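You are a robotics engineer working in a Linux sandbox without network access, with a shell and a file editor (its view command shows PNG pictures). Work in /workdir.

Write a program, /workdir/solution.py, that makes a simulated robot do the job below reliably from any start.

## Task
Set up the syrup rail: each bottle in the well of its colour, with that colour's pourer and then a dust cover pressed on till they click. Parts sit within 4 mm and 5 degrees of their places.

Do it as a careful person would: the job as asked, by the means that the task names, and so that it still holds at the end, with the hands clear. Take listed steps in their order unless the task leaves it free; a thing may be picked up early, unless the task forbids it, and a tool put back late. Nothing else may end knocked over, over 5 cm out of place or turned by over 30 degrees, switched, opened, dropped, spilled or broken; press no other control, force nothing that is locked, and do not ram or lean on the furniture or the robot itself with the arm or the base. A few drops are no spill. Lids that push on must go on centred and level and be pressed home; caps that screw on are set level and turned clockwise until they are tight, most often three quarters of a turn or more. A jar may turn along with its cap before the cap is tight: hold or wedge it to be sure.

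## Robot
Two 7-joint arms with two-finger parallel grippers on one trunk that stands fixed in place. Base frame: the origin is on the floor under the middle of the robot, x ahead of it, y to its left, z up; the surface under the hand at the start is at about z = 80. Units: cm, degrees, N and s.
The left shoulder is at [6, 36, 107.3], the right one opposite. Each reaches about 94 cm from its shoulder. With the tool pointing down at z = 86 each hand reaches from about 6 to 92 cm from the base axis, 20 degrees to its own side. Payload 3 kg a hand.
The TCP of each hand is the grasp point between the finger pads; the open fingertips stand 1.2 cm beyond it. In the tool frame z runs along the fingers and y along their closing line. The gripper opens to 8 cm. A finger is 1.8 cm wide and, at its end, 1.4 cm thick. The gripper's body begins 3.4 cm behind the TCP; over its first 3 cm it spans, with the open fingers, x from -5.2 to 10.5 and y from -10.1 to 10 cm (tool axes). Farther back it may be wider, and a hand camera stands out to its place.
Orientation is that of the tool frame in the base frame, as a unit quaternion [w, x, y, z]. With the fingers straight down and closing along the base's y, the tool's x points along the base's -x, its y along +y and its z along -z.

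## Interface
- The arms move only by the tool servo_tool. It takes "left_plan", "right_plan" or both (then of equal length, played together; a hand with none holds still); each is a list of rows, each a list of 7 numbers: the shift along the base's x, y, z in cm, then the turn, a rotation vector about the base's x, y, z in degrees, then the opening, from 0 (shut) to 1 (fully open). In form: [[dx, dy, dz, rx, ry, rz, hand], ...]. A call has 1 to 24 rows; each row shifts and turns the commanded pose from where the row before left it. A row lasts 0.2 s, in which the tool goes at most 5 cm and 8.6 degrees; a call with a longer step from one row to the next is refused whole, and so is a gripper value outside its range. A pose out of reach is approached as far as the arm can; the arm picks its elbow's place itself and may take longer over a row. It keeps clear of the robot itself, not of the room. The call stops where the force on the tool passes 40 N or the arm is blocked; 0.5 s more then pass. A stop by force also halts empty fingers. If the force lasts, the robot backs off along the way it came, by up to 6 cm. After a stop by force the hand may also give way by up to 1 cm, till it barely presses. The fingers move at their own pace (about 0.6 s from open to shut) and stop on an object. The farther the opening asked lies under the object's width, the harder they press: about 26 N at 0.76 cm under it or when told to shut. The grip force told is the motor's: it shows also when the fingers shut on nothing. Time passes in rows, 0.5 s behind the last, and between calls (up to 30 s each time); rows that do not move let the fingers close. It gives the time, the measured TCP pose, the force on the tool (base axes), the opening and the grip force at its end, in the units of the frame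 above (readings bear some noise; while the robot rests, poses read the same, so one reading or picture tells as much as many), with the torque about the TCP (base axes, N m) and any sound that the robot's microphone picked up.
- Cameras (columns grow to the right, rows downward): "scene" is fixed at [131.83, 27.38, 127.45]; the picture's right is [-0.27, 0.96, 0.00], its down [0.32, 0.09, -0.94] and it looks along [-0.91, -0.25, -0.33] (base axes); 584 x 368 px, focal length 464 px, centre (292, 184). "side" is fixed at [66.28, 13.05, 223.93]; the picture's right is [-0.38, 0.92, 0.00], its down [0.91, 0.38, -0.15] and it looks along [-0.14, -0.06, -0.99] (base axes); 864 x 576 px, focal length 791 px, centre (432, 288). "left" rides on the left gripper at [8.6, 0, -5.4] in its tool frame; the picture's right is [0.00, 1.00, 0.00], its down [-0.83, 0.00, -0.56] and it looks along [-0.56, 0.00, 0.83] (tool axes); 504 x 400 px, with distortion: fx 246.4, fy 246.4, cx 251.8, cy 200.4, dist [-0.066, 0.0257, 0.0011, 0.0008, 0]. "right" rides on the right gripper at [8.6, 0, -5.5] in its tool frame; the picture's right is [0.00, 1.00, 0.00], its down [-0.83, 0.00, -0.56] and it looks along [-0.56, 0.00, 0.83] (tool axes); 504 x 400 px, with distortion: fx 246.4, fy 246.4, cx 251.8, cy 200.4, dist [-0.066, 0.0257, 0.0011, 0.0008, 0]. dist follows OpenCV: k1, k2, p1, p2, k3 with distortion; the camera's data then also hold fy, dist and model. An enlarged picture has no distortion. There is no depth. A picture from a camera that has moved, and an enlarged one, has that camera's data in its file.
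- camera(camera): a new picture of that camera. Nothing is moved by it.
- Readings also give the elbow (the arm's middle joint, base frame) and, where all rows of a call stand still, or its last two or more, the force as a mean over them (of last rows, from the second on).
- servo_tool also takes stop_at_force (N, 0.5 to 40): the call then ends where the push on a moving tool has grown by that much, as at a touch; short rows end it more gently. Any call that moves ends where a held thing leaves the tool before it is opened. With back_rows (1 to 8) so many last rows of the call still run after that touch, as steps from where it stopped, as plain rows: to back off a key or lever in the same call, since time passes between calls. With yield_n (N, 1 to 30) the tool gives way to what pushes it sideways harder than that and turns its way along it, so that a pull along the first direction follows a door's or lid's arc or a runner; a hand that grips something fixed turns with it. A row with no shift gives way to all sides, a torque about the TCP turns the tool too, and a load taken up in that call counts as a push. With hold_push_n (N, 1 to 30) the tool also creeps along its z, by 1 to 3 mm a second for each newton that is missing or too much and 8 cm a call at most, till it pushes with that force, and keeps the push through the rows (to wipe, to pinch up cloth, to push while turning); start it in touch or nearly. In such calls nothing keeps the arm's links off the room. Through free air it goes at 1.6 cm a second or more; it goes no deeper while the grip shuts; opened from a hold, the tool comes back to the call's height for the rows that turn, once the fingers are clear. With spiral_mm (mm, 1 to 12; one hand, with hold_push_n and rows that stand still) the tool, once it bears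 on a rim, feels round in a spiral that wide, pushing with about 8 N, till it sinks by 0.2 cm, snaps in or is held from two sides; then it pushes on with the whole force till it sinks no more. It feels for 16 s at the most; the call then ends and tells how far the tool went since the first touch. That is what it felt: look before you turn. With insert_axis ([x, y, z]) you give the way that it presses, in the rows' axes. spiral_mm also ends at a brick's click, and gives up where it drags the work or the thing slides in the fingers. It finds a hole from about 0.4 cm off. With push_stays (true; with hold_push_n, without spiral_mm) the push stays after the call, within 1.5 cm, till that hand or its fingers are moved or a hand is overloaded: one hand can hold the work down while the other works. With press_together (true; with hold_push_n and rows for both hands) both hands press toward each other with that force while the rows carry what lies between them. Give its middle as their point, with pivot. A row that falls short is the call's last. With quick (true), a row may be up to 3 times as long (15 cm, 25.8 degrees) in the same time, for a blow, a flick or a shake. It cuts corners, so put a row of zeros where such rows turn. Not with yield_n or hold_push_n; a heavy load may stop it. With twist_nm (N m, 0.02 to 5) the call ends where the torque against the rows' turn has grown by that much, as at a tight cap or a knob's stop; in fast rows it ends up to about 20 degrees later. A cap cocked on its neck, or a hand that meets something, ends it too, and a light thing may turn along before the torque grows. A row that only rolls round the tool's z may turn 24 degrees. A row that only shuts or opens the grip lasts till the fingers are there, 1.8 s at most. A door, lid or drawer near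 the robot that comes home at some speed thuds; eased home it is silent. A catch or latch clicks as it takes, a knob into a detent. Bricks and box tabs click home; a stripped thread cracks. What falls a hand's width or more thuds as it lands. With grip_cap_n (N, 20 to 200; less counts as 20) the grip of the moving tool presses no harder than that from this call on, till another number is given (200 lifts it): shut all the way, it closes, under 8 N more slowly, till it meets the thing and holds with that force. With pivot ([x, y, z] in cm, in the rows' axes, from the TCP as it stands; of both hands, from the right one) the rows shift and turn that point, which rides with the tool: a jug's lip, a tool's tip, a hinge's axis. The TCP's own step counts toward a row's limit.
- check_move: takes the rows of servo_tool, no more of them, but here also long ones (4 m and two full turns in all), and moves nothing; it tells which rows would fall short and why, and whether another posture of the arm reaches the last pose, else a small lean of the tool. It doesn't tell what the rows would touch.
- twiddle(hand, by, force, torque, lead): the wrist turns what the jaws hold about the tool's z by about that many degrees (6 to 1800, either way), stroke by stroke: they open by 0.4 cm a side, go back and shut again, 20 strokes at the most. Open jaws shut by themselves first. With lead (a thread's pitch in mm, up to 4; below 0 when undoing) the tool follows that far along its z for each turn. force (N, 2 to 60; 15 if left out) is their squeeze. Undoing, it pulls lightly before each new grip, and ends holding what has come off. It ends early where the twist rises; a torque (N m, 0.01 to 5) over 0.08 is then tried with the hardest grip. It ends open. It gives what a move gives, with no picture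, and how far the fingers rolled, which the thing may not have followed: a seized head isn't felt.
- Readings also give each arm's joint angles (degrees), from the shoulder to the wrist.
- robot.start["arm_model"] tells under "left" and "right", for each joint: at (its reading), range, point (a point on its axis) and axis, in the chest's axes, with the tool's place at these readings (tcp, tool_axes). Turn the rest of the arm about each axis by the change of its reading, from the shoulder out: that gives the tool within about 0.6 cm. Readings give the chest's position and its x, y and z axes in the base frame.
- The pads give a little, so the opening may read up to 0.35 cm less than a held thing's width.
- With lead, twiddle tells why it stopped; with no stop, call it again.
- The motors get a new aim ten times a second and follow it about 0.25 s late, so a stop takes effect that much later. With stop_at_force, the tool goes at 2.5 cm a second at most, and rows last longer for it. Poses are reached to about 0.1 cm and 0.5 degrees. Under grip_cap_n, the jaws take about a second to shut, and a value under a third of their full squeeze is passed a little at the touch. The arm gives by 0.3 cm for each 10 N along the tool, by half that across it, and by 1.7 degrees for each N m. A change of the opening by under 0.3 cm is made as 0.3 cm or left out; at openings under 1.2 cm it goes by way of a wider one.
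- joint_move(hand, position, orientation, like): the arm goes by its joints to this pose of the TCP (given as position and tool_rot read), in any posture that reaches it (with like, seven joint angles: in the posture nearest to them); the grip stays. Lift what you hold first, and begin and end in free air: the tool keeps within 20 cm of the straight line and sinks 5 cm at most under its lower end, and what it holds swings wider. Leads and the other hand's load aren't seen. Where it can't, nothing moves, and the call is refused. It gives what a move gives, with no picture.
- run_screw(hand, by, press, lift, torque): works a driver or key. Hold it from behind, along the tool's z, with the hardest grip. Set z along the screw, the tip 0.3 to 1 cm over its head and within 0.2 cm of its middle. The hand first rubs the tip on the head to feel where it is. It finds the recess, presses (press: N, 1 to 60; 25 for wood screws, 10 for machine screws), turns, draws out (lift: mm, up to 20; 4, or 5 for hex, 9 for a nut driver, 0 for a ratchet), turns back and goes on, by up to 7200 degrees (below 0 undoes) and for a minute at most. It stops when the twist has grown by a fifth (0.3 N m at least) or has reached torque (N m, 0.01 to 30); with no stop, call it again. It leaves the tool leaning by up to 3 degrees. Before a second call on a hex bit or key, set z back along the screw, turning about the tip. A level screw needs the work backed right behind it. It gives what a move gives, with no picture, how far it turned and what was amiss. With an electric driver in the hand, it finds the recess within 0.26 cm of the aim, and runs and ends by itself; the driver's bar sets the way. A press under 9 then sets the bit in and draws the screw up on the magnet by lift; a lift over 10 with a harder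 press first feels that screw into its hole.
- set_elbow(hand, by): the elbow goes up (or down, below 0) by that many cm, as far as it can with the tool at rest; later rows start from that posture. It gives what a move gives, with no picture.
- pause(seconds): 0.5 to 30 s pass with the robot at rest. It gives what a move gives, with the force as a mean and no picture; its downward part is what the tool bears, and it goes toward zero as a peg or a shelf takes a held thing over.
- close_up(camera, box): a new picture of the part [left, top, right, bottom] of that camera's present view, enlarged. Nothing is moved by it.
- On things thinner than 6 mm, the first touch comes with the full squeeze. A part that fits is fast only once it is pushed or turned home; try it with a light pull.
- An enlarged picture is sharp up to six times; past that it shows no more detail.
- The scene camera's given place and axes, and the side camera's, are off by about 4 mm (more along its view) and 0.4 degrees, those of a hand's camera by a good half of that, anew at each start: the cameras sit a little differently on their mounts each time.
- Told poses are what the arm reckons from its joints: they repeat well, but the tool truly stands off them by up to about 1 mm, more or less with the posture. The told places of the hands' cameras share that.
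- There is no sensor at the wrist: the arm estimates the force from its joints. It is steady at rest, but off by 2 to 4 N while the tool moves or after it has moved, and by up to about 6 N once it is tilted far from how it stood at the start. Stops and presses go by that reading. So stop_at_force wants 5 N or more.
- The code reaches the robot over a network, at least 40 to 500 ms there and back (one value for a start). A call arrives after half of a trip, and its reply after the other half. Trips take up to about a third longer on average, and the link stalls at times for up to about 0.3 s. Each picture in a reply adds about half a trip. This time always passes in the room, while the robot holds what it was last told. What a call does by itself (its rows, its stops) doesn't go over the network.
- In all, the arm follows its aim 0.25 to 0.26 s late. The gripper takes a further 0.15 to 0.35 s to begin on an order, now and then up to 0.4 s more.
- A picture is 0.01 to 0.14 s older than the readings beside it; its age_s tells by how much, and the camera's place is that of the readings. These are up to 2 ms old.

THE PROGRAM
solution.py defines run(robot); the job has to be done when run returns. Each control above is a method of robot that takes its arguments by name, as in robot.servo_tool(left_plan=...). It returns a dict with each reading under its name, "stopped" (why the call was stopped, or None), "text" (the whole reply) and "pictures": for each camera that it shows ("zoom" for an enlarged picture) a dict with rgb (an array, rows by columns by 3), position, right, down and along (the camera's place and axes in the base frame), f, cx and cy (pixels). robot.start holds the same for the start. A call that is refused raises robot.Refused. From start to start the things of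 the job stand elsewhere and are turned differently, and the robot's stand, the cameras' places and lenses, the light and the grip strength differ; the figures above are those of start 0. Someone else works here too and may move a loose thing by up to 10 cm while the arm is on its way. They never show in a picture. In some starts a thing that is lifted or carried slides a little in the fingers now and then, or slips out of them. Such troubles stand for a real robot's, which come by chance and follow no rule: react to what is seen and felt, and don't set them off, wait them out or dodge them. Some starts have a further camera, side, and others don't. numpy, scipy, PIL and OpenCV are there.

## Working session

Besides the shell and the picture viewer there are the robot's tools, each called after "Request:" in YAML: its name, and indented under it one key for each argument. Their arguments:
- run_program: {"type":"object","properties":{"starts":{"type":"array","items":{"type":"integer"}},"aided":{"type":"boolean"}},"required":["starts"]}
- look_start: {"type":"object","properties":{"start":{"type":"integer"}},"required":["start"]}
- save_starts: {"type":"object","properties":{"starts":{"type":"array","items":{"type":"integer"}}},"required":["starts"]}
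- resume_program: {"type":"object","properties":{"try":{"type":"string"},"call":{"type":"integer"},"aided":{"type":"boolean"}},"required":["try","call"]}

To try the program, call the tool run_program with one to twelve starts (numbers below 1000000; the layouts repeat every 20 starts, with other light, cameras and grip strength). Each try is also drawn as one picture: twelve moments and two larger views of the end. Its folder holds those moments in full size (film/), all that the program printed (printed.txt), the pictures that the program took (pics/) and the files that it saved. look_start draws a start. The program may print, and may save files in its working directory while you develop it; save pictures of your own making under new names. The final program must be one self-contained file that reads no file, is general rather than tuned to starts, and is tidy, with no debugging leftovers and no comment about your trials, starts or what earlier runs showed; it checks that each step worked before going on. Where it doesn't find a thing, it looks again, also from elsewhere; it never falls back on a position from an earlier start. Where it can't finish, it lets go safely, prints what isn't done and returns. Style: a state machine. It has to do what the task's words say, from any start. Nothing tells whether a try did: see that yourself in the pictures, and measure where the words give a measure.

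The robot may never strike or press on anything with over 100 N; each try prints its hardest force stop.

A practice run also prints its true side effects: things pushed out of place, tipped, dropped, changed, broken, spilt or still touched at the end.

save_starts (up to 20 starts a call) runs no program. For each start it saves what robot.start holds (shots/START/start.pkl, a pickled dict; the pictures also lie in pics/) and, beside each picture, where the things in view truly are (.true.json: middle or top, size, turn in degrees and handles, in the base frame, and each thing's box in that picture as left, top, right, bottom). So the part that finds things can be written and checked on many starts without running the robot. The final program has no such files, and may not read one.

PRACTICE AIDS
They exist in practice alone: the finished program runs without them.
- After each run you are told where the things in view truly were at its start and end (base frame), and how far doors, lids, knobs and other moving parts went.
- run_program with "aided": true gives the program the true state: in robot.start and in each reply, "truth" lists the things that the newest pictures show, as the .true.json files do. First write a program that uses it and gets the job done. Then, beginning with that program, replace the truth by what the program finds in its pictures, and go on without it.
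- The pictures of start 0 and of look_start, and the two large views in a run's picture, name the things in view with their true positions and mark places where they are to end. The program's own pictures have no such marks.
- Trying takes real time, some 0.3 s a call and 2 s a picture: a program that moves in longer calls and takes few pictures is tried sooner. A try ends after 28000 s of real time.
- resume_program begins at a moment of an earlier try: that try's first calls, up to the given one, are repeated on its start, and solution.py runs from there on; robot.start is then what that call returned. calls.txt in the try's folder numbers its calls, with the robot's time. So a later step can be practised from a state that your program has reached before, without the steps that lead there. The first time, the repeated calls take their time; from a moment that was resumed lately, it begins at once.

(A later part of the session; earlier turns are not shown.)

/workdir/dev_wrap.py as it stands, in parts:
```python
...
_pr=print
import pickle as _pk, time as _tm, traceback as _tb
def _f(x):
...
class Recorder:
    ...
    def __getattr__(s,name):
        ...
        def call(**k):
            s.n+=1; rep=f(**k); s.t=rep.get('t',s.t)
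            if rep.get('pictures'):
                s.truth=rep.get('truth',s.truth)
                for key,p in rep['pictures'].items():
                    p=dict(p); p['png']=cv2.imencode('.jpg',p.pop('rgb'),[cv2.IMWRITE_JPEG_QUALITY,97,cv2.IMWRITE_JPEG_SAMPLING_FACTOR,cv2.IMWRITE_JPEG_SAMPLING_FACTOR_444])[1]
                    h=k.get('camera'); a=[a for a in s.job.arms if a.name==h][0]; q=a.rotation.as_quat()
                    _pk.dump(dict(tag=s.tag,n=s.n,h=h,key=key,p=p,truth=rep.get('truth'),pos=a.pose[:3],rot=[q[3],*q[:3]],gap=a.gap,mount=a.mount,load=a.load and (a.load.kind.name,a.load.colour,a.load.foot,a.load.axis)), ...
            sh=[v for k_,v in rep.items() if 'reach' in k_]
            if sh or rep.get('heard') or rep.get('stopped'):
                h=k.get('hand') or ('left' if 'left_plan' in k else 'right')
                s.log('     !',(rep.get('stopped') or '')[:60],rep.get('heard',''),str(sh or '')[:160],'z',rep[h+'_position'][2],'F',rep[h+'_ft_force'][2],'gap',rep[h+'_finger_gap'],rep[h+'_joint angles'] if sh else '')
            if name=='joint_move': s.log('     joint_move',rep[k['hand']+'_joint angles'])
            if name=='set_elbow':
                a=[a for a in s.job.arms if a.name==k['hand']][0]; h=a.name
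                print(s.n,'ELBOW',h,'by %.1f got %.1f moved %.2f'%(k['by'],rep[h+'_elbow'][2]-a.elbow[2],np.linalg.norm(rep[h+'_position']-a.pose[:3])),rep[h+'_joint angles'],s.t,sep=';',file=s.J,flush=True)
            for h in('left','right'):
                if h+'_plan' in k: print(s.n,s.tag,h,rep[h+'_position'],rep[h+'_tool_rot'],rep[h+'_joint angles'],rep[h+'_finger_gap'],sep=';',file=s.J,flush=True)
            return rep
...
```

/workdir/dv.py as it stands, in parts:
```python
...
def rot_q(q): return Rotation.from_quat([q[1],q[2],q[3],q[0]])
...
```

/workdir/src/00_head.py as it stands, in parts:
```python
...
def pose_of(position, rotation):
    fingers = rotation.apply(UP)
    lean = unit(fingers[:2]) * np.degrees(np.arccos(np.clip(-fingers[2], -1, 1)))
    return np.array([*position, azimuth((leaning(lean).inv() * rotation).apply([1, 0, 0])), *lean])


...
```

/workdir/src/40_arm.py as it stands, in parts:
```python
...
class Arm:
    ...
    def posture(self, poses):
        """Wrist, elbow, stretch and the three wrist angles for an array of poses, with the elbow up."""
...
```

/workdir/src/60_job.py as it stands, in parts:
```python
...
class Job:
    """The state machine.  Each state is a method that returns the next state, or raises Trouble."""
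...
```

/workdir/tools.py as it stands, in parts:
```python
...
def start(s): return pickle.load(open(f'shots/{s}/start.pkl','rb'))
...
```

```bash
cd /workdir && sw(){ awk -v a=$2 -v b=$3 '{n=$2; sub("#","",n)} (n+0>=a && n+0<=b) || (/^   [a-z]/ && p) {p=1; print; next} {p=0}' runs/$1/log.txt | grep -v "PRINT\|above\|hover" | cut -c1-215 | sed 's/  */ /g'; }; jj(){ awk -F';' -v a=$2 -v b=$3 '$1>=a && $1<=b {print $1,$2,$3,$4,$5,$6}' runs/$1/joints.txt | cut -c1-170; }; sw 019_start9 640 652; jj 019_start9 645 651; sw 019_start9 707 714; echo; sw 019_start1 286 334 | grep -v "cover@"; jj 019_start1 296 299;  jj 019_start1 329 332; echo; sw 019_start19 66 74; echo; sw 019_start18 368 410 | grep -v "cover@"
```

```text
1141.3 #640 LOCATE > PICK cover@[75.54, -20.06, 80.9] s0.99 err[-0.06, -0.06, 0.95] tilt180 clear right cost 4.3 pitch 40 yaws -90 -70 to spot [ 75.44503842 -19.84899431] cpu1
1151.3 #644 PICK > PUT_DOWN 3.38 z 86.62 cpu0
1158.4 #647 ! stopped in row 13 (right hand): the arm was blocked (forearm z 89.03 F -2.2 gap 3.38 
1158.4 #647 PUT_DOWN RAISED Trouble('the right hand met something')
1162.9 #651 ! stopped in row 4 (right hand): the arm was blocked (forearm z 89.34 F -1.8 gap 3.38 
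1162.9 #651 PUT_DOWN RAISED Trouble('the right hand met something')
645 PUT_DOWN right [75.49, -20.29, 97.49] [-0.298, 0.643, -0.64, -0.298] [-12.0, 36.8, 18.4, 89.0, 45.2, 62.0, -111.9]
646 PUT_DOWN right [77.44, -25.39, 97.56] [-0.241, 0.744, -0.52, -0.344] [-13.1, 53.1, 17.4, 59.5, 32.0, 88.9, -116.6]
647 PUT_DOWN right [75.56, -19.85, 89.03] [0.186, 0.773, -0.54, 0.276] [35.1, 44.2, -18.3, 86.4, -32.2, 56.0, -68.9]
648 RECOVER right [75.42, -19.85, 91.95] [0.187, 0.774, -0.54, 0.274] [35.3, 41.4, -18.2, 86.7, -32.1, 58.2, -70.4]
649 PUT_DOWN right [75.48, -19.81, 94.95] [0.187, 0.773, -0.54, 0.274] [35.3, 38.9, -18.1, 86.3, -32.0, 60.6, -72.0]
650 PUT_DOWN right [75.46, -19.81, 94.06] [0.196, 0.77, -0.54, 0.278] [35.6, 40.2, -18.3, 85.6, -32.5, 61.2, -71.1]
651 PUT_DOWN right [75.45, -19.91, 89.34] [0.196, 0.769, -0.542, 0.277] [34.9, 44.3, -17.8, 85.7, -32.8, 57.8, -68.6]
1226.2 #707 ! stopped in row 4 (right hand): the arm was blocked; the comm z 89.15 F -1.9 gap 3.38 
1226.2 #707 PUT_DOWN RAISED Trouble('the right hand met something')
1234.0 #712 ! stopped in row 13 (right hand): the arm was blocked (forearm z 82.16 F -1.9 gap 3.38 
1237.0 #714 CHOOSE > LOCATE purple cover@[77.67, -25.38, 81.96] ax[-0.34, 0.94, 0.0] s0.99 cpu0

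 618.2 #286 TAKE_STOCK > CHOOSE 
 purple pourer@[52.23, -24.21, 81.3] s0.47 
 green pourer@[55.29, 1.69, 82.65] ax[0.05, 1.0, 0.0] s0.41 cpu5
 618.2 #286 CHOOSE > LOCATE green green pourer@[55.29, 1.69, 82.65] ax[0.05, 1.0, 0.0] s0.41 cpu0
 651.2 #298 ! stopped in row 7 (left hand): the force on the tool changed z 83.71 F 2.8 gap 0.0 
 658.7 #300 SHOVE > SURVEY cpu1
 686.2 #317 TAKE_STOCK > CHOOSE 
 purple pourer@[52.23, -24.23, 81.3] s0.46 
 green pourer@[51.92, 1.6, 81.35] ax[0.16, 0.99, 0.0] s0.61 cpu5
 698.3 #319 CHOOSE > LOCATE green green pourer@[51.92, 1.6, 81.35] ax[0.16, 0.99, 0.0] s0.61 cpu0
 722.3 #331 ! stopped in row 8 (left hand): the force on the tool changed z 82.6 F 1.3 gap 0.0 
 726.0 #332 ! stopped in row 15 (left hand): the force on the tool passed z 83.01 F 3.6 gap 0.0 
 728.2 #333 SHOVE > SURVEY cpu2
296 SHOVE left [56.68, 3.86, 94.0] [-0.089, 0.908, 0.244, 0.328] [8.5, 19.1, 32.7, 121.1, -68.9, 51.1, -61.2]
297 SHOVE left [56.69, 3.92, 85.84] [-0.09, 0.907, 0.245, 0.332] [10.5, 29.6, 30.2, 119.2, -80.1, 51.2, -50.8]
298 SHOVE left [56.77, 3.93, 83.71] [-0.089, 0.907, 0.244, 0.332] [11.6, 32.3, 28.9, 118.2, -82.5, 51.0, -48.7]
299 SHOVE left [46.58, 5.0, 83.76] [-0.087, 0.908, 0.244, 0.33] [13.4, 22.6, 32.2, 133.5, -80.9, 50.2, -39.3]
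329 SHOVE left [54.78, 3.63, 88.94] [-0.116, 0.883, 0.321, 0.322] [19.1, 24.3, 24.4, 119.3, -66.8, 55.6, -50.1]
330 SHOVE left [54.71, 3.64, 85.84] [-0.12, 0.883, 0.32, 0.322] [20.2, 28.2, 23.1, 118.3, -69.5, 55.2, -47.3]
331 SHOVE left [54.86, 3.65, 82.6] [-0.117, 0.883, 0.322, 0.322] [21.2, 32.3, 21.5, 117.0, -72.7, 53.8, -43.7]
332 SHOVE left [49.0, 4.52, 83.01] [-0.115, 0.883, 0.32, 0.323] [22.3, 26.1, 23.3, 126.6, -72.3, 53.1, -38.5]

 146.0 #67 CHOOSE > LOCATE green green bottle@[72.87, 66.39, 80.0] s0.25 cpu0
 153.4 #73 LOCATE > SURVEY cpu1

 829.2 #368 INJECTED drop purple pourer seat [61.95, -7.44, 104.03, -200.19, -4.92, 1.81]
 829.2 #368 INSERT RAISED Dropped('injected')
 834.6 #373 seat purple pourer True 0.54
 843.7 #377 PICK > PRESS 0.82 z 101.36 cpu0
 846.2 #378 ! stopped in row 7 (right hand): the force on the tool changed snap z 101.18 F 2.6 gap 0.82 
 862.8 #388 LOCATE > SURVEY cpu1
 896.2 #406 TAKE_STOCK > CHOOSE 
 yellow pourer@[44.98, 14.4, 81.35] ax[1.0, -0.04, 0.0] s0.62 cpu4
```

```bash
cd /workdir && grep -h "^ *#\?647\|^64[67]\b" runs/019_start9/calls.txt | cut -c1-600 | tail -3; ls runs/019_start9 runs/019_start9/film | head -30; grep -h "^ *#\?332\b" runs/019_start1/calls.txt | cut -c1-500; sed -n 1,16p runs/019_start19/log.txt | cut -c1-150; grep -n "SHOVE > " -B6 runs/019_start18/log.txt runs/019_start5/log.txt | grep "LOCATE\| ! " | cut -c1-190 | sed 's/  */ /g'
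```

```text
646 1155.0 s servo_tool
647 1158.4 s servo_tool
runs/019_start9:
calls.txt
data.pkl
film
film.png
joints.txt
log.txt
pics
printed.txt
solution.py

runs/019_start9/film:
00_0s.png
01_43s.png
02_109s.png
03_157s.png
04_221s.png
05_315s.png
06_497s.png
07_690s.png
08_900s.png
09_1053s.png
10_1231s.png
11_1398s.png
332 726.0 s servo_tool
   0.0 #0 PLAN {('pourer', 'purple'): 'near', ('pourer', 'red'): 'open', ('pourer', 'green'): 'seat', ('cover', 'red'): 'near', ('cover', 'green'): 'o
  49.7 #31      mount [-0.17, -0.01, -0.03, 0.03, -0.06, -0.06]
  71.6 #43      mount [0.14, -0.34, -0.16, 0.14, 0.01, 0.03]
  71.6 #43 TAKE_STOCK > CHOOSE 
   cover@[60.1, -18.95, 80.9] s0.73 
   cover@[59.24, -30.96, 80.9] s0.66 
   cover@[59.72, -25.02, 80.9] s0.66 
   cover@[58.91, -36.96, 80.9] s0.64 
   yellow pourer@[51.58, -18.51, 81.3] s0.58 
   red pourer@[50.86, -30.48, 81.3] s0.54 
   green pourer@[50.48, -36.51, 81.3] s0.53 
   purple pourer@[51.17, -24.5, 81.3] s0.52 
   purple bottle@[49.09, 29.8, 80.0] s0.40 
   yellow bottle@[48.68, 38.89, 80.0] s0.38 
   red bottle@[58.16, 30.11, 80.0] s0.36 
   green bottle@[72.87, 66.39, 80.0] s0.25 cpu36
runs/019_start18/log.txt-90- 509.0 #229 CHOOSE > LOCATE yellow yellow pourer@[46.73, -2.57, 81.35] ax[0.98, 0.21, 0.0] s0.68 cpu0
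runs/019_start18/log.txt-100- 589.5 #261 CHOOSE > LOCATE yellow yellow pourer@[46.0, 3.17, 81.35] ax[1.0, -0.03, 0.0] s0.68 cpu0
runs/019_start18/log.txt-110- 655.1 #292 CHOOSE > LOCATE yellow yellow pourer@[45.67, 8.82, 81.35] ax[1.0, 0.04, 0.0] s0.71 cpu0
runs/019_start18/log.txt-193-1159.7 #531 ! snap z 101.64 F 26.3 gap 3.43 
runs/019_start18/log.txt-194-1169.2 #535 CHOOSE > LOCATE yellow yellow pourer@[44.88, 14.28, 81.35] ax[1.0, 0.01, 0.0] s0.55 cpu0
runs/019_start5/log.txt-131- 648.6 #347 CHOOSE > LOCATE purple purple pourer@[57.74, -2.08, 81.35] ax[-0.03, 1.0, 0.0] s0.52 cpu0
runs/019_start5/log.txt-139- 714.6 #381 CHOOSE > LOCATE purple purple pourer@[57.7, -8.66, 81.35] ax[0.32, 0.95, 0.0] s0.58 cpu0
runs/019_start5/log.txt-140- 747.4 #396 ! stopped in row 6 (left hand): the force on the tool changed z 83.88 F -0.2 gap 0.0 
runs/019_start5/log.txt-150- 789.4 #418 CHOOSE > LOCATE purple purple pourer@[55.29, -7.81, 81.35] ax[0.39, 0.92, 0.0] s0.56 cpu0
runs/019_start5/log.txt-151- 813.6 #429 ! ['row 1'] z 118.4 F -1.1 gap 7.32 [-163.2, 57.4, 146.8, 139.9, -27.6, 92.3, -94.1]
```

View /workdir/runs/019_start9/film.png

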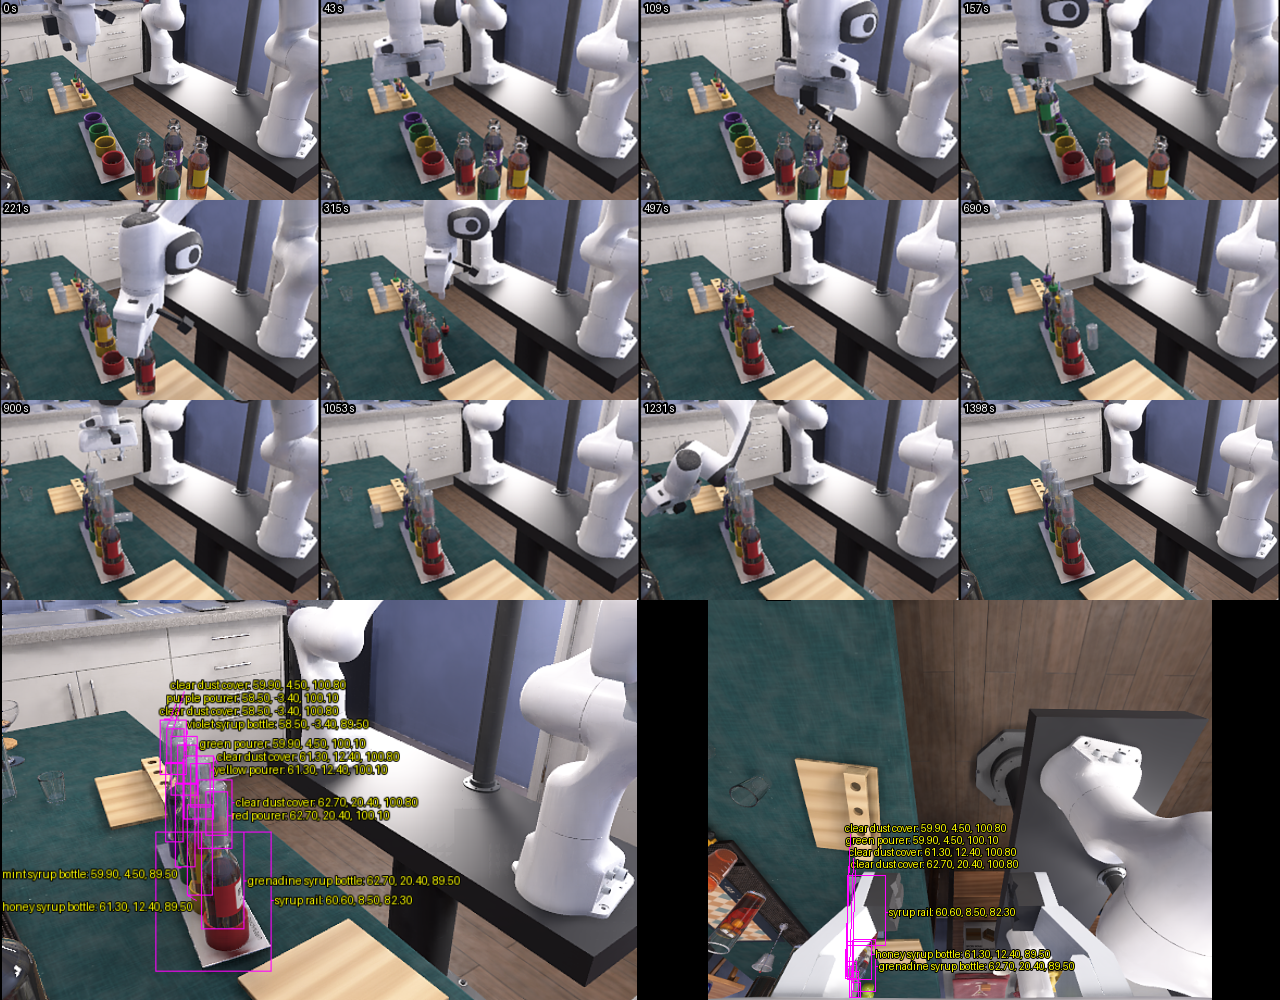

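View /workdir/runs/019_start9/film/10_1231s.png

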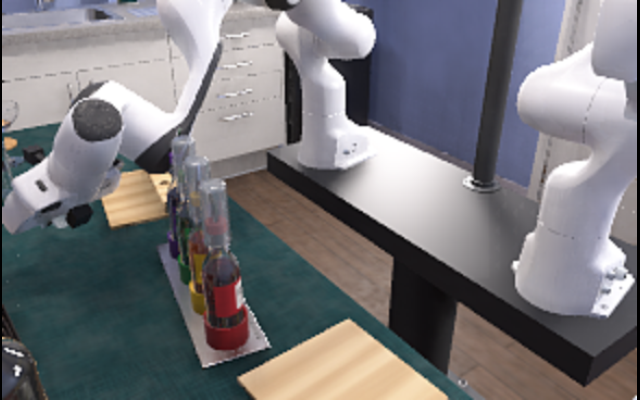

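```bash
cd /workdir && cp solution.py /tmp/keep.py && cat > solution.py <<'EOF'
def run(robot):
    print(robot.start['text'][:1500])
    r=robot.camera(camera='scene')
    import cv2; cv2.imwrite('scene.png',r['pictures']['scene']['rgb'][...,::-1])
    try:
        r=robot.camera(camera='side'); cv2.imwrite('side.png',r['pictures']['side']['rgb'][...,::-1])
    except Exception as e: print(e)
EOF
sed -i "s/(rep.get('stopped') or '')\[:60\]/re.sub(r'stopped in row|hand|force on the tool|the ','',rep.get('stopped') or '')[:(200 if 'blocked' in str(rep.get('stopped')) else 42)]/; s/^import pickle as _pk,/import re, pickle as _pk,/" dev_wrap.py
```

```text
(no output)
```

Request:
resume_program:
  try: "019_start9"
  call: 647

```text
start 9: the program ran to its end; ended at 1159 s after 2 calls; force stops 0; side effects: syr cover2 is still touched; syr pourer purple is still touched; picture: runs/020_start9/film.png
truly, at the start (base frame, cm): syrup rail middle [60.6, 8.5, 82.3], turned -100.0 degrees; grenadine syrup bottle middle [60.0, 32.9, 89.6], turned -79.0 degrees; honey syrup bottle middle [50.5, 41.3, 89.6], turned -99.0 degrees; mint syrup bottle middle [59.5, 41.8, 89.6], turned -82.0 degrees; violet syrup bottle middle [51.0, 32.4, 89.6], turned -91.0 degrees; red pourer middle [52.7, -32.5, 85.3], turned -99.0 degrees; clear dust cover middle [62.9, -21.9, 84.9], turned -99.0 degrees; yellow pourer middle [54.5, -20.7, 85.3], turned -99.0 degrees; clear dust cover middle [62.0, -27.9, 84.9], turned -99.0 degrees; green pourer middle [51.8, -38.5, 85.3], turned -99.0 degrees; clear dust cover middle [61.1, -33.8, 84.9], turned -99.0 degrees; purple pourer middle [53.6, -26.6, 85.3], turned -99.0 degrees; clear dust cover middle [60.2, -39.7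, 84.9], turned -99.0 degrees; pourer board middle [57.6, -30.2, 81.7], turned -99.0 degrees; bottle cap middle [90.1, 33.5, 111.2], turned -102.0 degrees; shot glass middle [73.0, -38.0, 83.0], turned -90.0 degrees
truly, at the end (base frame, cm): syrup rail middle [60.6, 8.5, 82.3], turned -100.0 degrees; grenadine syrup bottle middle [62.7, 20.4, 89.5], turned -79.0 degrees; honey syrup bottle middle [61.3, 12.4, 89.5], turned -95.0 degrees; mint syrup bottle middle [59.9, 4.5, 89.5], turned -81.0 degrees; violet syrup bottle middle [58.4, -3.1, 89.6], turned -91.0 degrees; red pourer middle [62.7, 20.4, 100.1], turned 115.0 degrees; clear dust cover middle [62.7, 20.4, 100.8], turned 12.0 degrees; yellow pourer middle [61.3, 12.4, 100.1], turned -32.0 degrees; clear dust cover middle [61.3, 12.4, 100.8], turned 160.0 degrees; green pourer middle [59.9, 4.5, 100.1], turned -138.0 degrees; clear dust cover middle [76.4, -22.2, 88.7], turned -177.0 degrees; purple pourer middle [58.2, -2.8, 100.1], turned -129.0 degrees; clear dust cover middle [59.9, 4.5, 100.8], turned -95.0 degrees; shaker strainer top middle [92.5, -16.4, 91.1], turned -112.0 degrees; orange cocktail shaker middle [92.5, -16.4, 85.0], turned -112.0 degrees; small shaker cap middle [92.5, -16.4, 93.4], turned -112.0 degrees
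t: 1158.4
left_position: [32.11, 53.98, 118.37]
left_tool_rot: [0.0, 0.707, 0.707, 0.001]
left_ft_force: [2.0, -1.3, 0.3]
left_wrist_torque: [0.28, 0.17, 0.2]
left_finger_gap: 4.68
left_gripper_force: 0.1
left_joint angles: [-7.9, -47.6, -18.7, 141.1, -13.8, 85.0, -109.6]
left_elbow: [-12.28, 36.1, 134.38]
right_position: [75.57, -19.85, 89.03]
right_tool_rot: [0.187, 0.773, -0.54, 0.276]
right_ft_force: [-3.4, 0.0, -2.2]
right_wrist_torque: [-0.2, -0.51, 0.52]
right_finger_gap: 3.38
right_gripper_force: 24.8
right_joint angles: [35.1, 44.2, -18.3, 86.4, -32.2, 56.0, -68.9]
right_elbow: [30.09, -22.2, 124.51]
right joints allow a turn about the tool's z of: [230.0, -150.0]
the right forearm leant on something, up to 12 N
chest position: [0.0, -0.01, 107.3]
chest axes: [[1.0, 0.0, 0.0], [0.0, 1.0, 0.0001], [0.0, -0.0001, 1.0]]
stops so far: 1
stopped in row 13 (right hand): the arm was blocked (forearm on something outside); the commanded pose is now the measured one
```

```bash
cd /workdir && cat > t23.py <<'EOF'
from dv import *
class R: pass
r=R(); r.start=start(9); J=Job(r)
def fk(name,q):
    m=r.start['arm_model'][name]; P=np.array(m['point'],float)+r.start['chest position']; A=np.array(m['axis'],float); T=np.array(m['tcp'])+r.start['chest position']; P=np.r_[P,[T]]
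    for i in range(7):
        Ro=Rotation.from_rotvec(A[i]*(q[i]-m['at'][i]),degrees=True); P[i+1:]=P[i]+Ro.apply(P[i+1:]-P[i]); 
        if i<6: A[i+1:]=Ro.apply(A[i+1:])
    return P
if __name__=='__main__':
  for l in open('runs/019_start9/joints.txt'):
    x=l.strip().split(';')
    if x[0] in('647','712'):
        a=J.arms[1]; p=pose_of(eval(x[3]),rot_q(eval(x[4]))); P=fk('right',eval(x[5])); w,e=a.posture(p[None])[:2]
        print(np.round(p,1),'\n true elbow',np.round(P[3],1),'wrist',np.round(P[5],1),np.round(P[6],1),'\n model',np.round(e[0],1),np.round(w[0],1))
  # all logged moves: error of the model's wrist and of the middle of its forearm
  E=[]
  for f in glob.glob('runs/01[89]_*/joints.txt'):
    for l in open(f):
        x=l.strip().split(';')
        if x[1] in('PICK','INSERT','PUT_DOWN','SHOVE','LOCATE'):
            a=J.arms[x[2]=='right']; p=pose_of(eval(x[3]),rot_q(eval(x[4]))); P=fk(a.name,eval(x[5])); w,e=a.posture(p[None])[:2]
            E.append([np.linalg.norm(w[0]-P[5]),np.linalg.norm(.7*(w[0]-P[5])+.3*(e[0]-P[3])),np.hypot(*p[4:])])
  E=np.array(E); print(np.percentile(E[:,:2],[50,90,99,100],axis=0).round(1)); print(np.percentile(E[E[:,2]>35,:2],[50,90,99,100],axis=0).round(1))
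EOF
python t23.py
```

```text
[ 75.6 -19.8  89.  -69.9  14.  -36.3] 
 true elbow [ 30.1 -22.2 124.5] wrist [ 64.1 -12.9 107.1] [ 73.3 -14.   96.9] 
 model [ 31.7 -26.1 124.9] [ 64.6 -13.4 107.6]
[ 75.7 -20.   82.2 -70.2  13.9 -37.6] 
 true elbow [ 32.8 -23.1 120.9] wrist [ 64.9 -13.1 100.6] [ 73.5 -14.   89.8] 
 model [ 33.7 -25.4 121. ] [ 65.2 -13.4 100.9]
[[ 0.7  1.3]
 [ 2.2  3.9]
 [ 3.7  6. ]
 [ 7.8 16.5]]
[[0.6 1.4]
 [1.3 2.8]
 [2.5 6.4]
 [4.6 7.8]]
```

```bash
cd /workdir && wc -l src/*.py && cat mk.sh ed.py && cat src/00_head.py src/10_things.py
```

```text
  114 src/00_head.py
  146 src/10_things.py
  292 src/20_vision.py
   68 src/30_ground.py
  226 src/40_arm.py
   84 src/50_plan.py
  470 src/60_job.py
 1400 total
#!/bin/bash
# mk.sh [dev] [extra.py]
cd /workdir; if [ "$1" = dev ]; then cat src/*.py dev_wrap.py $2 > solution.py; else cat src/*.py > solution.py; fi; python -c "import solution" && wc -l solution.py
def sub(f,a,b,n=1):
    import glob
    f=glob.glob('/workdir/src/%s*'%f)[0] if f[0].isdigit() else '/workdir/'+f
    s=open(f).read(); assert s.count(a)>=1,(f,a); open(f,'w').write(s.replace(a,b) if n==0 else s.replace(a,b,n))
def between(f,a,b,new):
    import glob
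    f=glob.glob('/workdir/src/%s*'%f)[0]
    s=open(f).read(); i=s.index(a); j=s.index(b,i) if b else len(s); open(f,'w').write(s[:i]+new+s[j:])
"""Sets up the syrup rail: bottles into their wells, then pourers, then dust covers.

Units are cm, degrees and N in the robot's base frame.  A hand pose is the vector
(x, y, z, yaw, lean_x, lean_y): the fingers point down with the camera towards the
azimuth `yaw`, and are then leaned by the given angles towards +x and +y.
"""
import itertools
from collections import Counter
from contextlib import suppress
from dataclasses import dataclass, field, replace
from enum import Enum

import cv2
import numpy as np
from scipy import ndimage, optimize, sparse
from scipy.spatial import KDTree
from scipy.spatial.distance import cdist, pdist
from scipy.spatial.transform import Rotation

UP = np.array([0.0, 0.0, 1.0])
TABLE = 80.0
SAFE = TABLE + 16                   # a hand at this height passes over the glasses and the like
BOARD = 0.9                         # the thickness of the boards that parts are laid out on


class Trouble(Exception):
    """A step did not go as planned."""


class Dropped(Trouble):
    """The held part left the fingers."""


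class FellShort(Trouble):
    """A pose was out of the arm's reach."""


# ---------------------------------------------------------------- geometry

def unit(v):
    v = np.asarray(v, float)
    return v / np.maximum(np.linalg.norm(v, axis=-1, keepdims=True), 1e-9)


def heading(degrees):
    a = np.radians(degrees)
    return np.stack([np.cos(a), np.sin(a), np.zeros_like(a)], -1)


def azimuth(v):
    v = np.asarray(v, float)
    return np.degrees(np.arctan2(v[..., 1], v[..., 0]))


def wrap(degrees):
    return (degrees + 180.0) % 360.0 - 180.0


def apart(a, b):
    """Distance between points as seen from above."""
    return np.linalg.norm(np.asarray(a)[..., :2] - np.asarray(b)[..., :2], axis=-1)


def at_height(point, z):
    return np.array([point[0], point[1], z], float)


def excess(values, limit):
    return np.maximum(values - limit, 0)


def combinations(*choices):
    """One flat array for each list of choices, which together run through all their combinations."""
    return [grid.ravel() for grid in np.meshgrid(*choices, indexing="ij")]


def grid_round(centre, reach, step=0.6):
    """Points at height 0 that fill a circle."""
    offsets = np.mgrid[-reach:reach:step, -reach:reach:step, 0:1].reshape(3, -1).T
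    return at_height(centre, 0) + offsets[np.linalg.norm(offsets, axis=1) <= reach]


def leaning(lean):
    return Rotation.from_rotvec(np.stack([lean[..., 1], -lean[..., 0], 0 * lean[..., 0]], -1), degrees=True)


def attitude(pose):
    """The tool's rotation in a hand pose (or in an array of them)."""
    yaw = Rotation.from_rotvec(pose[..., 3:4] * UP, degrees=True)
    return leaning(pose[..., 4:6]) * yaw * Rotation.from_rotvec([np.pi, 0, 0])


def pose_of(position, rotation):
    fingers = rotation.apply(UP)
    lean = unit(fingers[:2]) * np.degrees(np.arccos(np.clip(-fingers[2], -1, 1)))
    return np.array([*position, azimuth((leaning(lean).inv() * rotation).apply([1, 0, 0])), *lean])


def pitched(tool_point, points, yaws, pitches):
    """Hand poses that bring a point of the tool's frame to `points`, with the fingers leaning to the camera's side."""
    poses = np.zeros((len(yaws), 6))
    poses[:, 3], poses[:, 4:] = yaws, np.reshape(pitches, (-1, 1)) * heading(yaws)[:, :2]
    poses[:, :3] = points - attitude(poses).apply(tool_point)
    return poses


def shifted(pose, shift):
    return pose + np.array([*shift, 0, 0, 0])


def no_lower(pose, z):
    return shifted(pose, excess(z, pose[2]) * UP)


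# ---------------------------------------------------------------- the things

COLOURS = ("red", "yellow", "green", "purple")
WELL_PITCH = 8.0
PAD = np.array([0.0, 0.0, 0.25])    # the middle of the finger pads in the tool's frame
TIP = np.array([0.0, 0.0, 1.2])


@dataclass(frozen=True)
class Piece:
    """A convex stretch of a round thing: (radius, height) corners, its paint and its say in a fit."""
    corners: tuple
    paint: str                      # {} stands for the thing's colour, "glass" for any change of colour
    weight: float = 1.0
    ends: tuple = (True, True)      # whether its lower and its upper end face show in that paint


def ring(radius, height, paint, weight=1.0):
    return Piece(((radius, height - 0.05), (radius, height)), paint, weight)


@dataclass(frozen=True)
class Kind:
    """The shape of a round thing, with heights taken from its foot, and how it is handled."""
    name: str
    height: float
    radius: float
    paint: str                      # what catches the eye first
    pieces: tuple                   # its outline; the first piece is what it is known by
    top: tuple                      # its outline from straight above
    balls: tuple                    # (height, radius) of balls that fill it
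    stands: tuple                   # the heights over the table at which its foot may be found
    seat: float = 0.0               # the height of its foot, when home, over the floor of the well
    entry: float = 0.0              # how far it goes in or on
    play: float = 0.0               # how far off the middle it still finds its way in
    grip: tuple = ()                # the height at which it is taken, and the width there
    lying_grip: tuple = ()
    opening: float = 0.0            # how much wider than that the fingers open
    most_pitch: float = 0.0
    least_score: float = 0.42       # how well it has to fit from near by
    clicks: bool = True

    @property
    def mark(self):
        """The height of the middle of its first piece."""
        return (self.pieces[0].corners[0][1] + self.pieces[0].corners[-1][1]) / 2


CUP = Piece(((2.97, 0), (2.97, 3.8)), "{}")
COLLAR = Piece(((1.35, 2.2), (1.35, 3.5)), "{}")
SHELL = Piece(((1.71, 0), (1.71, 7.3), (1.5, 7.85), (1.0, 8.1)), "pale")

WELL = Kind("well", 3.8, 2.97, "{}", pieces=(CUP,), top=(CUP,), balls=((1.2, 3.6),), stands=(0.8,))
BOTTLE = Kind("bottle", 17.5, 2.5, "{}",
              pieces=(Piece(((2.5, 5.2), (2.5, 10.3)), "{} label", 1.0, (False, False)),
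                      Piece(((2.47, 0.1), (2.47, 11.4), (2.2, 12.5), (1.26, 14.3)), "glass"),
                      Piece(((1.26, 14.3), (1.26, 17.5)), "glass", 0.3)),
              top=(ring(2.45, 11.4, "glass"), ring(0.93, 17.5, "glass", 0.5), ring(0.84, 16.5, "glass", 0.5)),
              balls=((2.5, 2.6), (5, 2.6), (7.5, 2.6), (10, 2.6), (12, 2.3), (14.5, 1.4), (16, 1.65)),
              stands=(0.0, BOARD), seat=0.0, entry=3.8, play=0.5, grip=(14.55, 3.05), lying_grip=(8.0, 5.0), opening=2.4,
              most_pitch=20, clicks=False)
POURER = Kind("pourer", 7.9, 1.35, "{}",
              pieces=(COLLAR, Piece(((0.85, 0), (1.0, 2.2)), "black", 0.5, (True, False)),
                      Piece(((0.41, 3.5), (0.41, 5.6)), "glass", 0.3, (False, False))),
              top=(COLLAR,), balls=((1, 1.05), (2.6, 1.45), (4.5, 0.5), (5.5, 0.6), (6.8, 1.25)),
              stands=(0.0, 1.3), seat=15.3, entry=2.2, play=0.28, grip=(4.95, 0.8), lying_grip=(4.8, 0.8), opening=2.4, most_pitch=40)
COVER = Kind("cover", 8.1, 1.7, "pale", pieces=(SHELL,), top=(SHELL,), balls=((1.5, 1.8), (3.2, 1.8), (4.9, 1.8), (6.4, 1.8)),
             stands=(0.0, BOARD), seat=15.9, entry=2.9, play=0.28, grip=(5.6, 3.4), lying_grip=(5.6, 3.4), opening=1.3, most_pitch=40,
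             least_score=0.55)
STACK = (WELL, BOTTLE, POURER, COVER)


@dataclass(eq=False)
class Thing:
    kind: Kind
    colour: str
    foot: np.ndarray                # the middle of its lower end
    axis: np.ndarray = field(default_factory=UP.copy)
    score: float = 0.0              # how well it fits the pictures
    bend: float = None              # the azimuth towards which a pourer's spout is bent
    upside_down: bool = False       # a standing cover that was felt to be closed below

    def __str__(self):
        return " ".join(filter(None, (self.colour, self.kind.name)))

    def at(self, height):
        return self.foot + height * self.axis

    @property
    def mark(self):
        return self.at(self.kind.mark)

    @property
    def upright(self):
        return self.axis[2] > 0.9

    @property
    def grip(self):
        return self.kind.grip if self.upright else self.kind.lying_grip

    @property
    def balls(self):
        return np.array([[*self.at(height), radius] for height, radius in self.kind.balls])

    @property
    def summit(self):
        return np.max(self.balls @ [0, 0, 1, 1])

    def moved(self, shift):
        return replace(self, foot=self.foot + shift)

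    def overlaps(self, balls):
        mine = self.balls
        return np.any(cdist(mine[:, :3], balls[:, :3]) < 0.7 * (mine[:, 3:] + balls[:, 3]))


def balls_of(things):
    return np.concatenate([np.zeros((0, 4))] + [thing.balls for thing in things])


def hand_boxes(gap):
    """The hand as boxes in the tool's frame, rows of (low corner, high corner); the first four are the fingers."""
    y = gap / 2
    return np.array([
        [[-0.9, y, -0.7], [0.9, y + 1.4, 1.2]], [[-0.9, -y - 1.4, -0.7], [0.9, -y, 1.2]],
        [[-1.1, y + 0.4, -3.45], [1.1, y + 2.7, -0.7]], [[-1.1, -y - 2.7, -3.45], [1.1, -y - 0.4, -0.7]],
        [[-2.1, -10.1, -5.0], [2.1, 10.1, -3.45]], [[-3.2, -10.3, -10.5], [3.2, 10.3, -5.0]],
        [[-5.2, -1.5, -8.2], [-2.1, 1.5, -4.5]], [[2.1, -1.6, -8.2], [10.6, 1.6, -4.6]],
        [[-5.2, -5.2, -27.0], [5.2, 5.2, -10.5]]])


def corners_of(boxes):
    picks = np.array(list(itertools.product((0, 1), repeat=3)))
    return boxes[:, picks, np.arange(3)]


def box_clearance(poses, boxes, balls):
    """For each hand pose, the least distance between boxes that ride on the tool and balls."""
    local = (balls[:, :3] - poses[:, None, :3]) @ attitude(poses).as_matrix()
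    least = np.full(len(poses), 99.0)
    for low, high in boxes:
        outside = np.linalg.norm(local - np.clip(local, low, high), axis=-1)
        least = np.minimum(least, np.min(outside - balls[:, 3], 1, initial=99.0))
    return least
```

```bash
cd /workdir && cat src/40_arm.py
```

```text
# ---------------------------------------------------------------- the arms

YAWS = np.arange(-340.0, 341, 10)
NEVER = 1000.0                      # the cost of a pose that won't do


class Arm:
    """One arm with its camera: its readings, a model of its posture, and its moves."""

    UPPER, FORE, FORE_BEND, WRIST_BACK, WRIST_ASIDE, WRIST_RADIUS = 32.66, 39.28, np.radians(12.1), 20.7, 8.8, 7.0

    def __init__(self, robot, name):
        self.robot, self.name = robot, name
        self.side = 1 if name == "left" else -1
        start = robot.start
        self.shoulder = np.array(start["chest position"]) + start["arm_model"][name]["point"][0]
        self.roll_range = start["arm_model"][name]["range"][6]
        self.home = np.array([*(self.shoulder + [26, 18 * self.side, 11]), 90 * self.side, 0, 0])
        self.read(start)
        self.opening = min(self.gap, 8.0)
        self.goal = self.pose       # where the last move was to end
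        self.mishaps = []           # such poses, of moves that ended in trouble
        self.clicked = False
        self.load = None            # the held part, in the tool's frame
        self.mount = np.zeros(6)    # the error of the camera's told place
        picture = start["pictures"][name]
        self.eye = self.rotation.inv().apply(picture["position"] - self.pose[:3])
        self.camera_pitch = np.degrees(np.arccos(self.rotation.apply(UP) @ picture["along"]))

    def read(self, reply):
        w, x, y, z = reply[self.name + "_tool_rot"]
        self.rotation = Rotation.from_quat([x, y, z, w])
        self.gap = reply[self.name + "_finger_gap"]
        self.elbow = np.array(reply[self.name + "_elbow"])
        self.pose = pose_of(reply[self.name + "_position"], self.rotation)
        self.joints = np.array(reply[self.name + "_joint angles"])
        self.pose[3] += 360 * self.side * round((self.joints[6] - self.posture(self.pose[None])[-1][0]) / 360)

    def take(self, part):
        """Notes how a part sits in the hand; the fingers have centred it between them."""
        foot, axis = self.rotation.inv().apply([part.foot - self.pose[:3], part.axis]) * [1, 0, 1]
        self.load = replace(part, foot=foot, axis=unit(axis))

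    @property
    def load_pitch(self):
        """The hand's pitch at which the held part is upright."""
        return np.degrees(np.arctan2(self.load.axis[0], -self.load.axis[2]))

    def holding(self, feet, yaws):
        """Hand poses that stand the held part upright at `feet`."""
        return pitched(self.load.foot, feet, yaws, self.load_pitch)

    def held(self, pose=None):
        """The held part as it stands now, or in another hand pose."""
        pose = self.pose if pose is None else pose
        return replace(self.load, foot=pose[:3] + attitude(pose).apply(self.load.foot), axis=attitude(pose).apply(self.load.axis))

    # ---- what poses cost

    def posture(self, poses):
        """Wrist, elbow, stretch and the three wrist angles for an array of poses, with the elbow up."""
        fingers = attitude(poses).apply(UP)
        flange = poses[:, :3] - self.WRIST_BACK * fingers - self.shoulder
        forearm = unit(unit(flange * [1, 1, 0]) - 0.3 * UP)
        for _ in range(8):
            aside = unit(forearm - fingers * np.sum(forearm * fingers, 1, keepdims=True))
            wrist = flange - self.WRIST_ASIDE * aside
            stretch = np.linalg.norm(wrist, axis=1)
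            corner = np.arccos(np.clip((self.FORE ** 2 + stretch ** 2 - self.UPPER ** 2) / (2 * self.FORE * stretch), -1, 1))
            slope = (np.arcsin(wrist[:, 2] / stretch) - corner)[:, None]
            outward = unit(wrist * [1, 1, 0])
            forearm = outward * np.cos(slope - self.FORE_BEND) + UP * np.sin(slope - self.FORE_BEND)
        elbow = wrist - self.FORE * (outward * np.cos(slope) + UP * np.sin(slope))
        twist = np.degrees(np.arccos(np.clip(np.sum(unit(np.cross(forearm, fingers)) * np.cross(UP, outward), 1), -1, 1)))
        bend = np.degrees(np.arccos(np.clip(np.sum(forearm * fingers, 1), -1, 1)))
        neutral = azimuth(outward) + wrap(azimuth(leaning(poses[:, 4:]).inv().apply(aside)) - azimuth(outward))
        roll = self.side * (poses[:, 3] - neutral) - 180
        return wrist + self.shoulder, elbow + self.shoulder, stretch, twist, bend, roll

    def strain(self, poses):
        """How awkward each pose is for the arm, the more so where there has been trouble."""
        _, _, stretch, twist, bend, roll = self.posture(poses)
        spare = np.minimum(roll - self.roll_range[0], self.roll_range[1] - roll)
        room = apart(poses[:, :3] - self.WRIST_BACK * attitude(poses).apply(UP), self.shoulder * [1, -1, 1])
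        cost = ((excess(stretch, 63) / 3) ** 2 + (excess(32, stretch) / 4) ** 2 + (excess(28, bend) / 8) ** 2
                + (twist / 60) ** 2 + (excess(40, spare) / 20) ** 2 + (excess(29, room) / 3) ** 2)
        mishaps = sum((apart(poses, pose) < 5) & (abs(poses[:, 3] - pose[3]) < 25) for pose in self.mishaps)
        return cost + 10.0 ** mishaps - 1 + NEVER * ((stretch > 70.5) | (spare < 12) | (twist > 125) | (bend > 150) | (room < 21))

    def clearance(self, poses, balls, gap=None):
        """The least distance of hand, wrist and load from the balls and from the table, in each pose."""
        boxes, turns = hand_boxes(max(self.opening, self.gap) if gap is None else gap), attitude(poses).as_matrix()
        balls = balls[np.all((balls[:, :3] > poses[:, :3].min(0) - 30) & (balls[:, :3] < poses[:, :3].max(0) + 30), 1)]
        least = box_clearance(poses, boxes, balls)
        least = np.minimum(least, poses[:, 2] - TABLE + np.min(turns[:, 2] @ corners_of(boxes[4:]).reshape(-1, 3).T, 1))
        riders = [(self.posture(poses)[0], self.WRIST_RADIUS)]
        riders += [(poses[:, :3] + turns @ ball[:3], ball[3]) for ball in (self.load.balls if self.load else ())]
        for centres, radius in riders:
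            others = np.min(cdist(centres, balls[:, :3]) - balls[:, 3], 1, initial=99.0)
            least = np.minimum(least, np.minimum(others, centres[:, 2] - TABLE - BOARD) - radius)
        return least

    def viewpoint(self, point, distance, slants, balls, pitches=np.arange(0.0, 46, 5), aims=(-26, -4), shun=()):
        """The easiest pose for a look at a point, along a line that slants from the upright by one of `slants`.

        `aims` says how far below the middle of the picture the point may be; yaws near those in `shun` are avoided."""
        choices = np.array(combinations(YAWS, pitches, slants, (0, 2, 4, 7, 11)))
        aim = choices[1] + choices[2] - self.camera_pitch
        yaws, pitches, slants, farther = choices[:, (aim >= aims[0]) & (aim <= aims[1])]
        sight = np.cos(np.radians(slants))[:, None] * UP + np.sin(np.radians(slants))[:, None] * heading(yaws)
        poses = pitched(self.eye, point + (distance + farther)[:, None] * sight, yaws, pitches)
        offsets = balls[:, :3] - point
        along = sight @ offsets.T
        beside = np.sqrt(excess(np.sum(offsets ** 2, 1), along ** 2)) - balls[:, 3]
        hidden = np.any((along > 3) & (beside < 2) & (np.hypot(*offsets[:, :2].T) > 2), 1)
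        cost = (self.strain(poses) + NEVER * (poses[:, 2] < SAFE) + 5 * hidden + farther / 5
                + ((pitches + slants - self.camera_pitch - np.mean(aims)) / 20) ** 2
                + abs(yaws - self.pose[3]) / 150 + apart(poses, self.pose) / 50)
        cost += sum(10 * (abs(wrap(yaws - yaw)) < 50) for yaw in shun)
        possible = cost < NEVER
        if possible.any():
            cost[possible] += crowding(self.clearance(poses[possible], balls) - 1)
        if cost.min() >= NEVER:
            raise Trouble("the %s camera cannot get a view" % self.name)
        return poses[np.argmin(cost)]

    # ---- moving

    def rows(self, pose, goal, speed):
        count = int(max(1, np.ceil(np.linalg.norm(goal[:3] - pose[:3]) / (0.2 * speed)),
                        np.ceil((abs(goal[3] - pose[3]) + np.linalg.norm(goal[4:] - pose[4:])) / 8)))
        poses = np.linspace(pose, goal, count + 1)
        turns = attitude(poses)
        turns = (turns[1:] * turns[:-1].inv()).as_rotvec(degrees=True)
        return np.column_stack([np.diff(poses[:, :3], axis=0), turns, np.full(count, self.opening / 8)]).tolist()

    def move(self, *goals, speed=20.0, force=None, rest=0):
        """Goes through the poses at `speed` (cm/s).  Returns whether a touch of `force` ended the move."""
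        rows, poses = [], [self.pose, *goals]
        self.goal = poses[-1]
        for pose, goal in zip(poses, goals):
            rows += self.rows(pose, goal, speed)
        rows += [[0, 0, 0, 0, 0, 0, self.opening / 8]] * rest
        for first in range(0, len(rows), 24):
            if self.servo(rows[first:first + 24], **({"stop_at_force": force} if force else {})):
                if force:
                    return True
                raise Trouble("the %s hand met something" % self.name)
        return False

    def servo(self, rows, **options):
        return self.heed(self.robot.servo_tool(**{self.name + "_plan": rows}, **options))

    def heed(self, reply):
        """Takes in the reply to a move.  Returns whether the move was stopped."""
        self.read(reply)
        self.clicked |= any(word in str(reply.get("heard")) for word in ("snap", "click"))
        if self.load and (self.gap < 0.4 or "left the tool" in (reply["stopped"] or "")):
            part, self.load = self.load, None
            raise Dropped("the %s slipped out of the %s hand" % (part, self.name))
        if any("out of reach" in key for key in reply):
            raise FellShort("the %s arm fell short" % self.name)
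        return bool(reply["stopped"])

    def set_opening(self, opening):
        self.opening = min(opening, 8.0)
        self.move(rest=4)

    def rise(self, z, speed=20.0):
        """Goes straight up to a height, or as near to it as the arm can."""
        if z > self.pose[2] + 0.1:
            with suppress(FellShort):
                self.move(no_lower(self.pose, z), speed=speed)

    def raise_elbow(self):
        """Brings the arm back into the posture that the costs assume."""
        sag = self.posture(self.pose[None])[1][0, 2] - self.elbow[2]
        if sag > 2.5:
            with suppress(FellShort):
                self.heed(self.robot.set_elbow(hand=self.name, by=float(sag)))

    def travel(self, goal, balls, lowest=0.0):
        """Goes to a pose by the lowest clear way: up if need be, across, and down."""
        for z in max(min(self.pose[2], goal[2]), lowest) + np.arange(0.0, 40):
            out, back = no_lower(self.pose, z), no_lower(goal, z)
            if self.clearance(np.linspace(out, back, 40), balls).min() > 1.5:
                break
        else:
            raise Trouble("the %s hand has no clear way" % self.name)
        self.rise(z)
        self.move(back, rest=1)
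        self.raise_elbow()
        if back[2] > goal[2]:
            self.move(goal, rest=1)

    def go_home(self, balls):
        if np.linalg.norm(self.pose - self.home) > 2:
            self.travel(self.home, balls, TABLE + 25)

    def unwind(self, balls):
        """If the shoulder's joints have wound up against each other, goes home and straightens them."""
        if max(abs(self.joints[[0, 2]])) > 95:
            self.go_home(balls)
            easy = [0, -45, 0, 140, 0, 85, float(self.joints[6])]
            self.heed(self.robot.joint_move(hand=self.name, position=self.pose[:3].tolist(), like=easy,
                                            orientation=np.roll(self.rotation.as_quat(), 1).tolist()))
            self.raise_elbow()

    # ---- looking

    def view(self, picture):
        fingers = corners_of(hand_boxes(self.gap)[:4] + [[-0.15], [0.15]])
        return View(picture, self.mount, self.pose[:3] + fingers @ self.rotation.as_matrix().T)

    def look(self):
        return self.view(self.robot.camera(camera=self.name)["pictures"][self.name])

    def look_closely(self, wide, thing, margin):
        """An enlarged view of the part of a wide view that shows a thing and `margin` cm round it."""
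        balls = thing.balls
        pixels, radii = wide.project(balls[:, :3]), ((balls[:, 3] + margin) * wide.scale(balls[:, :3]))[:, None]
        size = np.array(wide.picture["rgb"].shape[1::-1])
        low, high = np.clip((pixels - radii).min(0), 0, size - 40), np.clip((pixels + radii).max(0), 40, size)
        return self.view(self.robot.close_up(camera=self.name, box=[int(value) for value in (*low, *high)])["pictures"]["zoom"])
```

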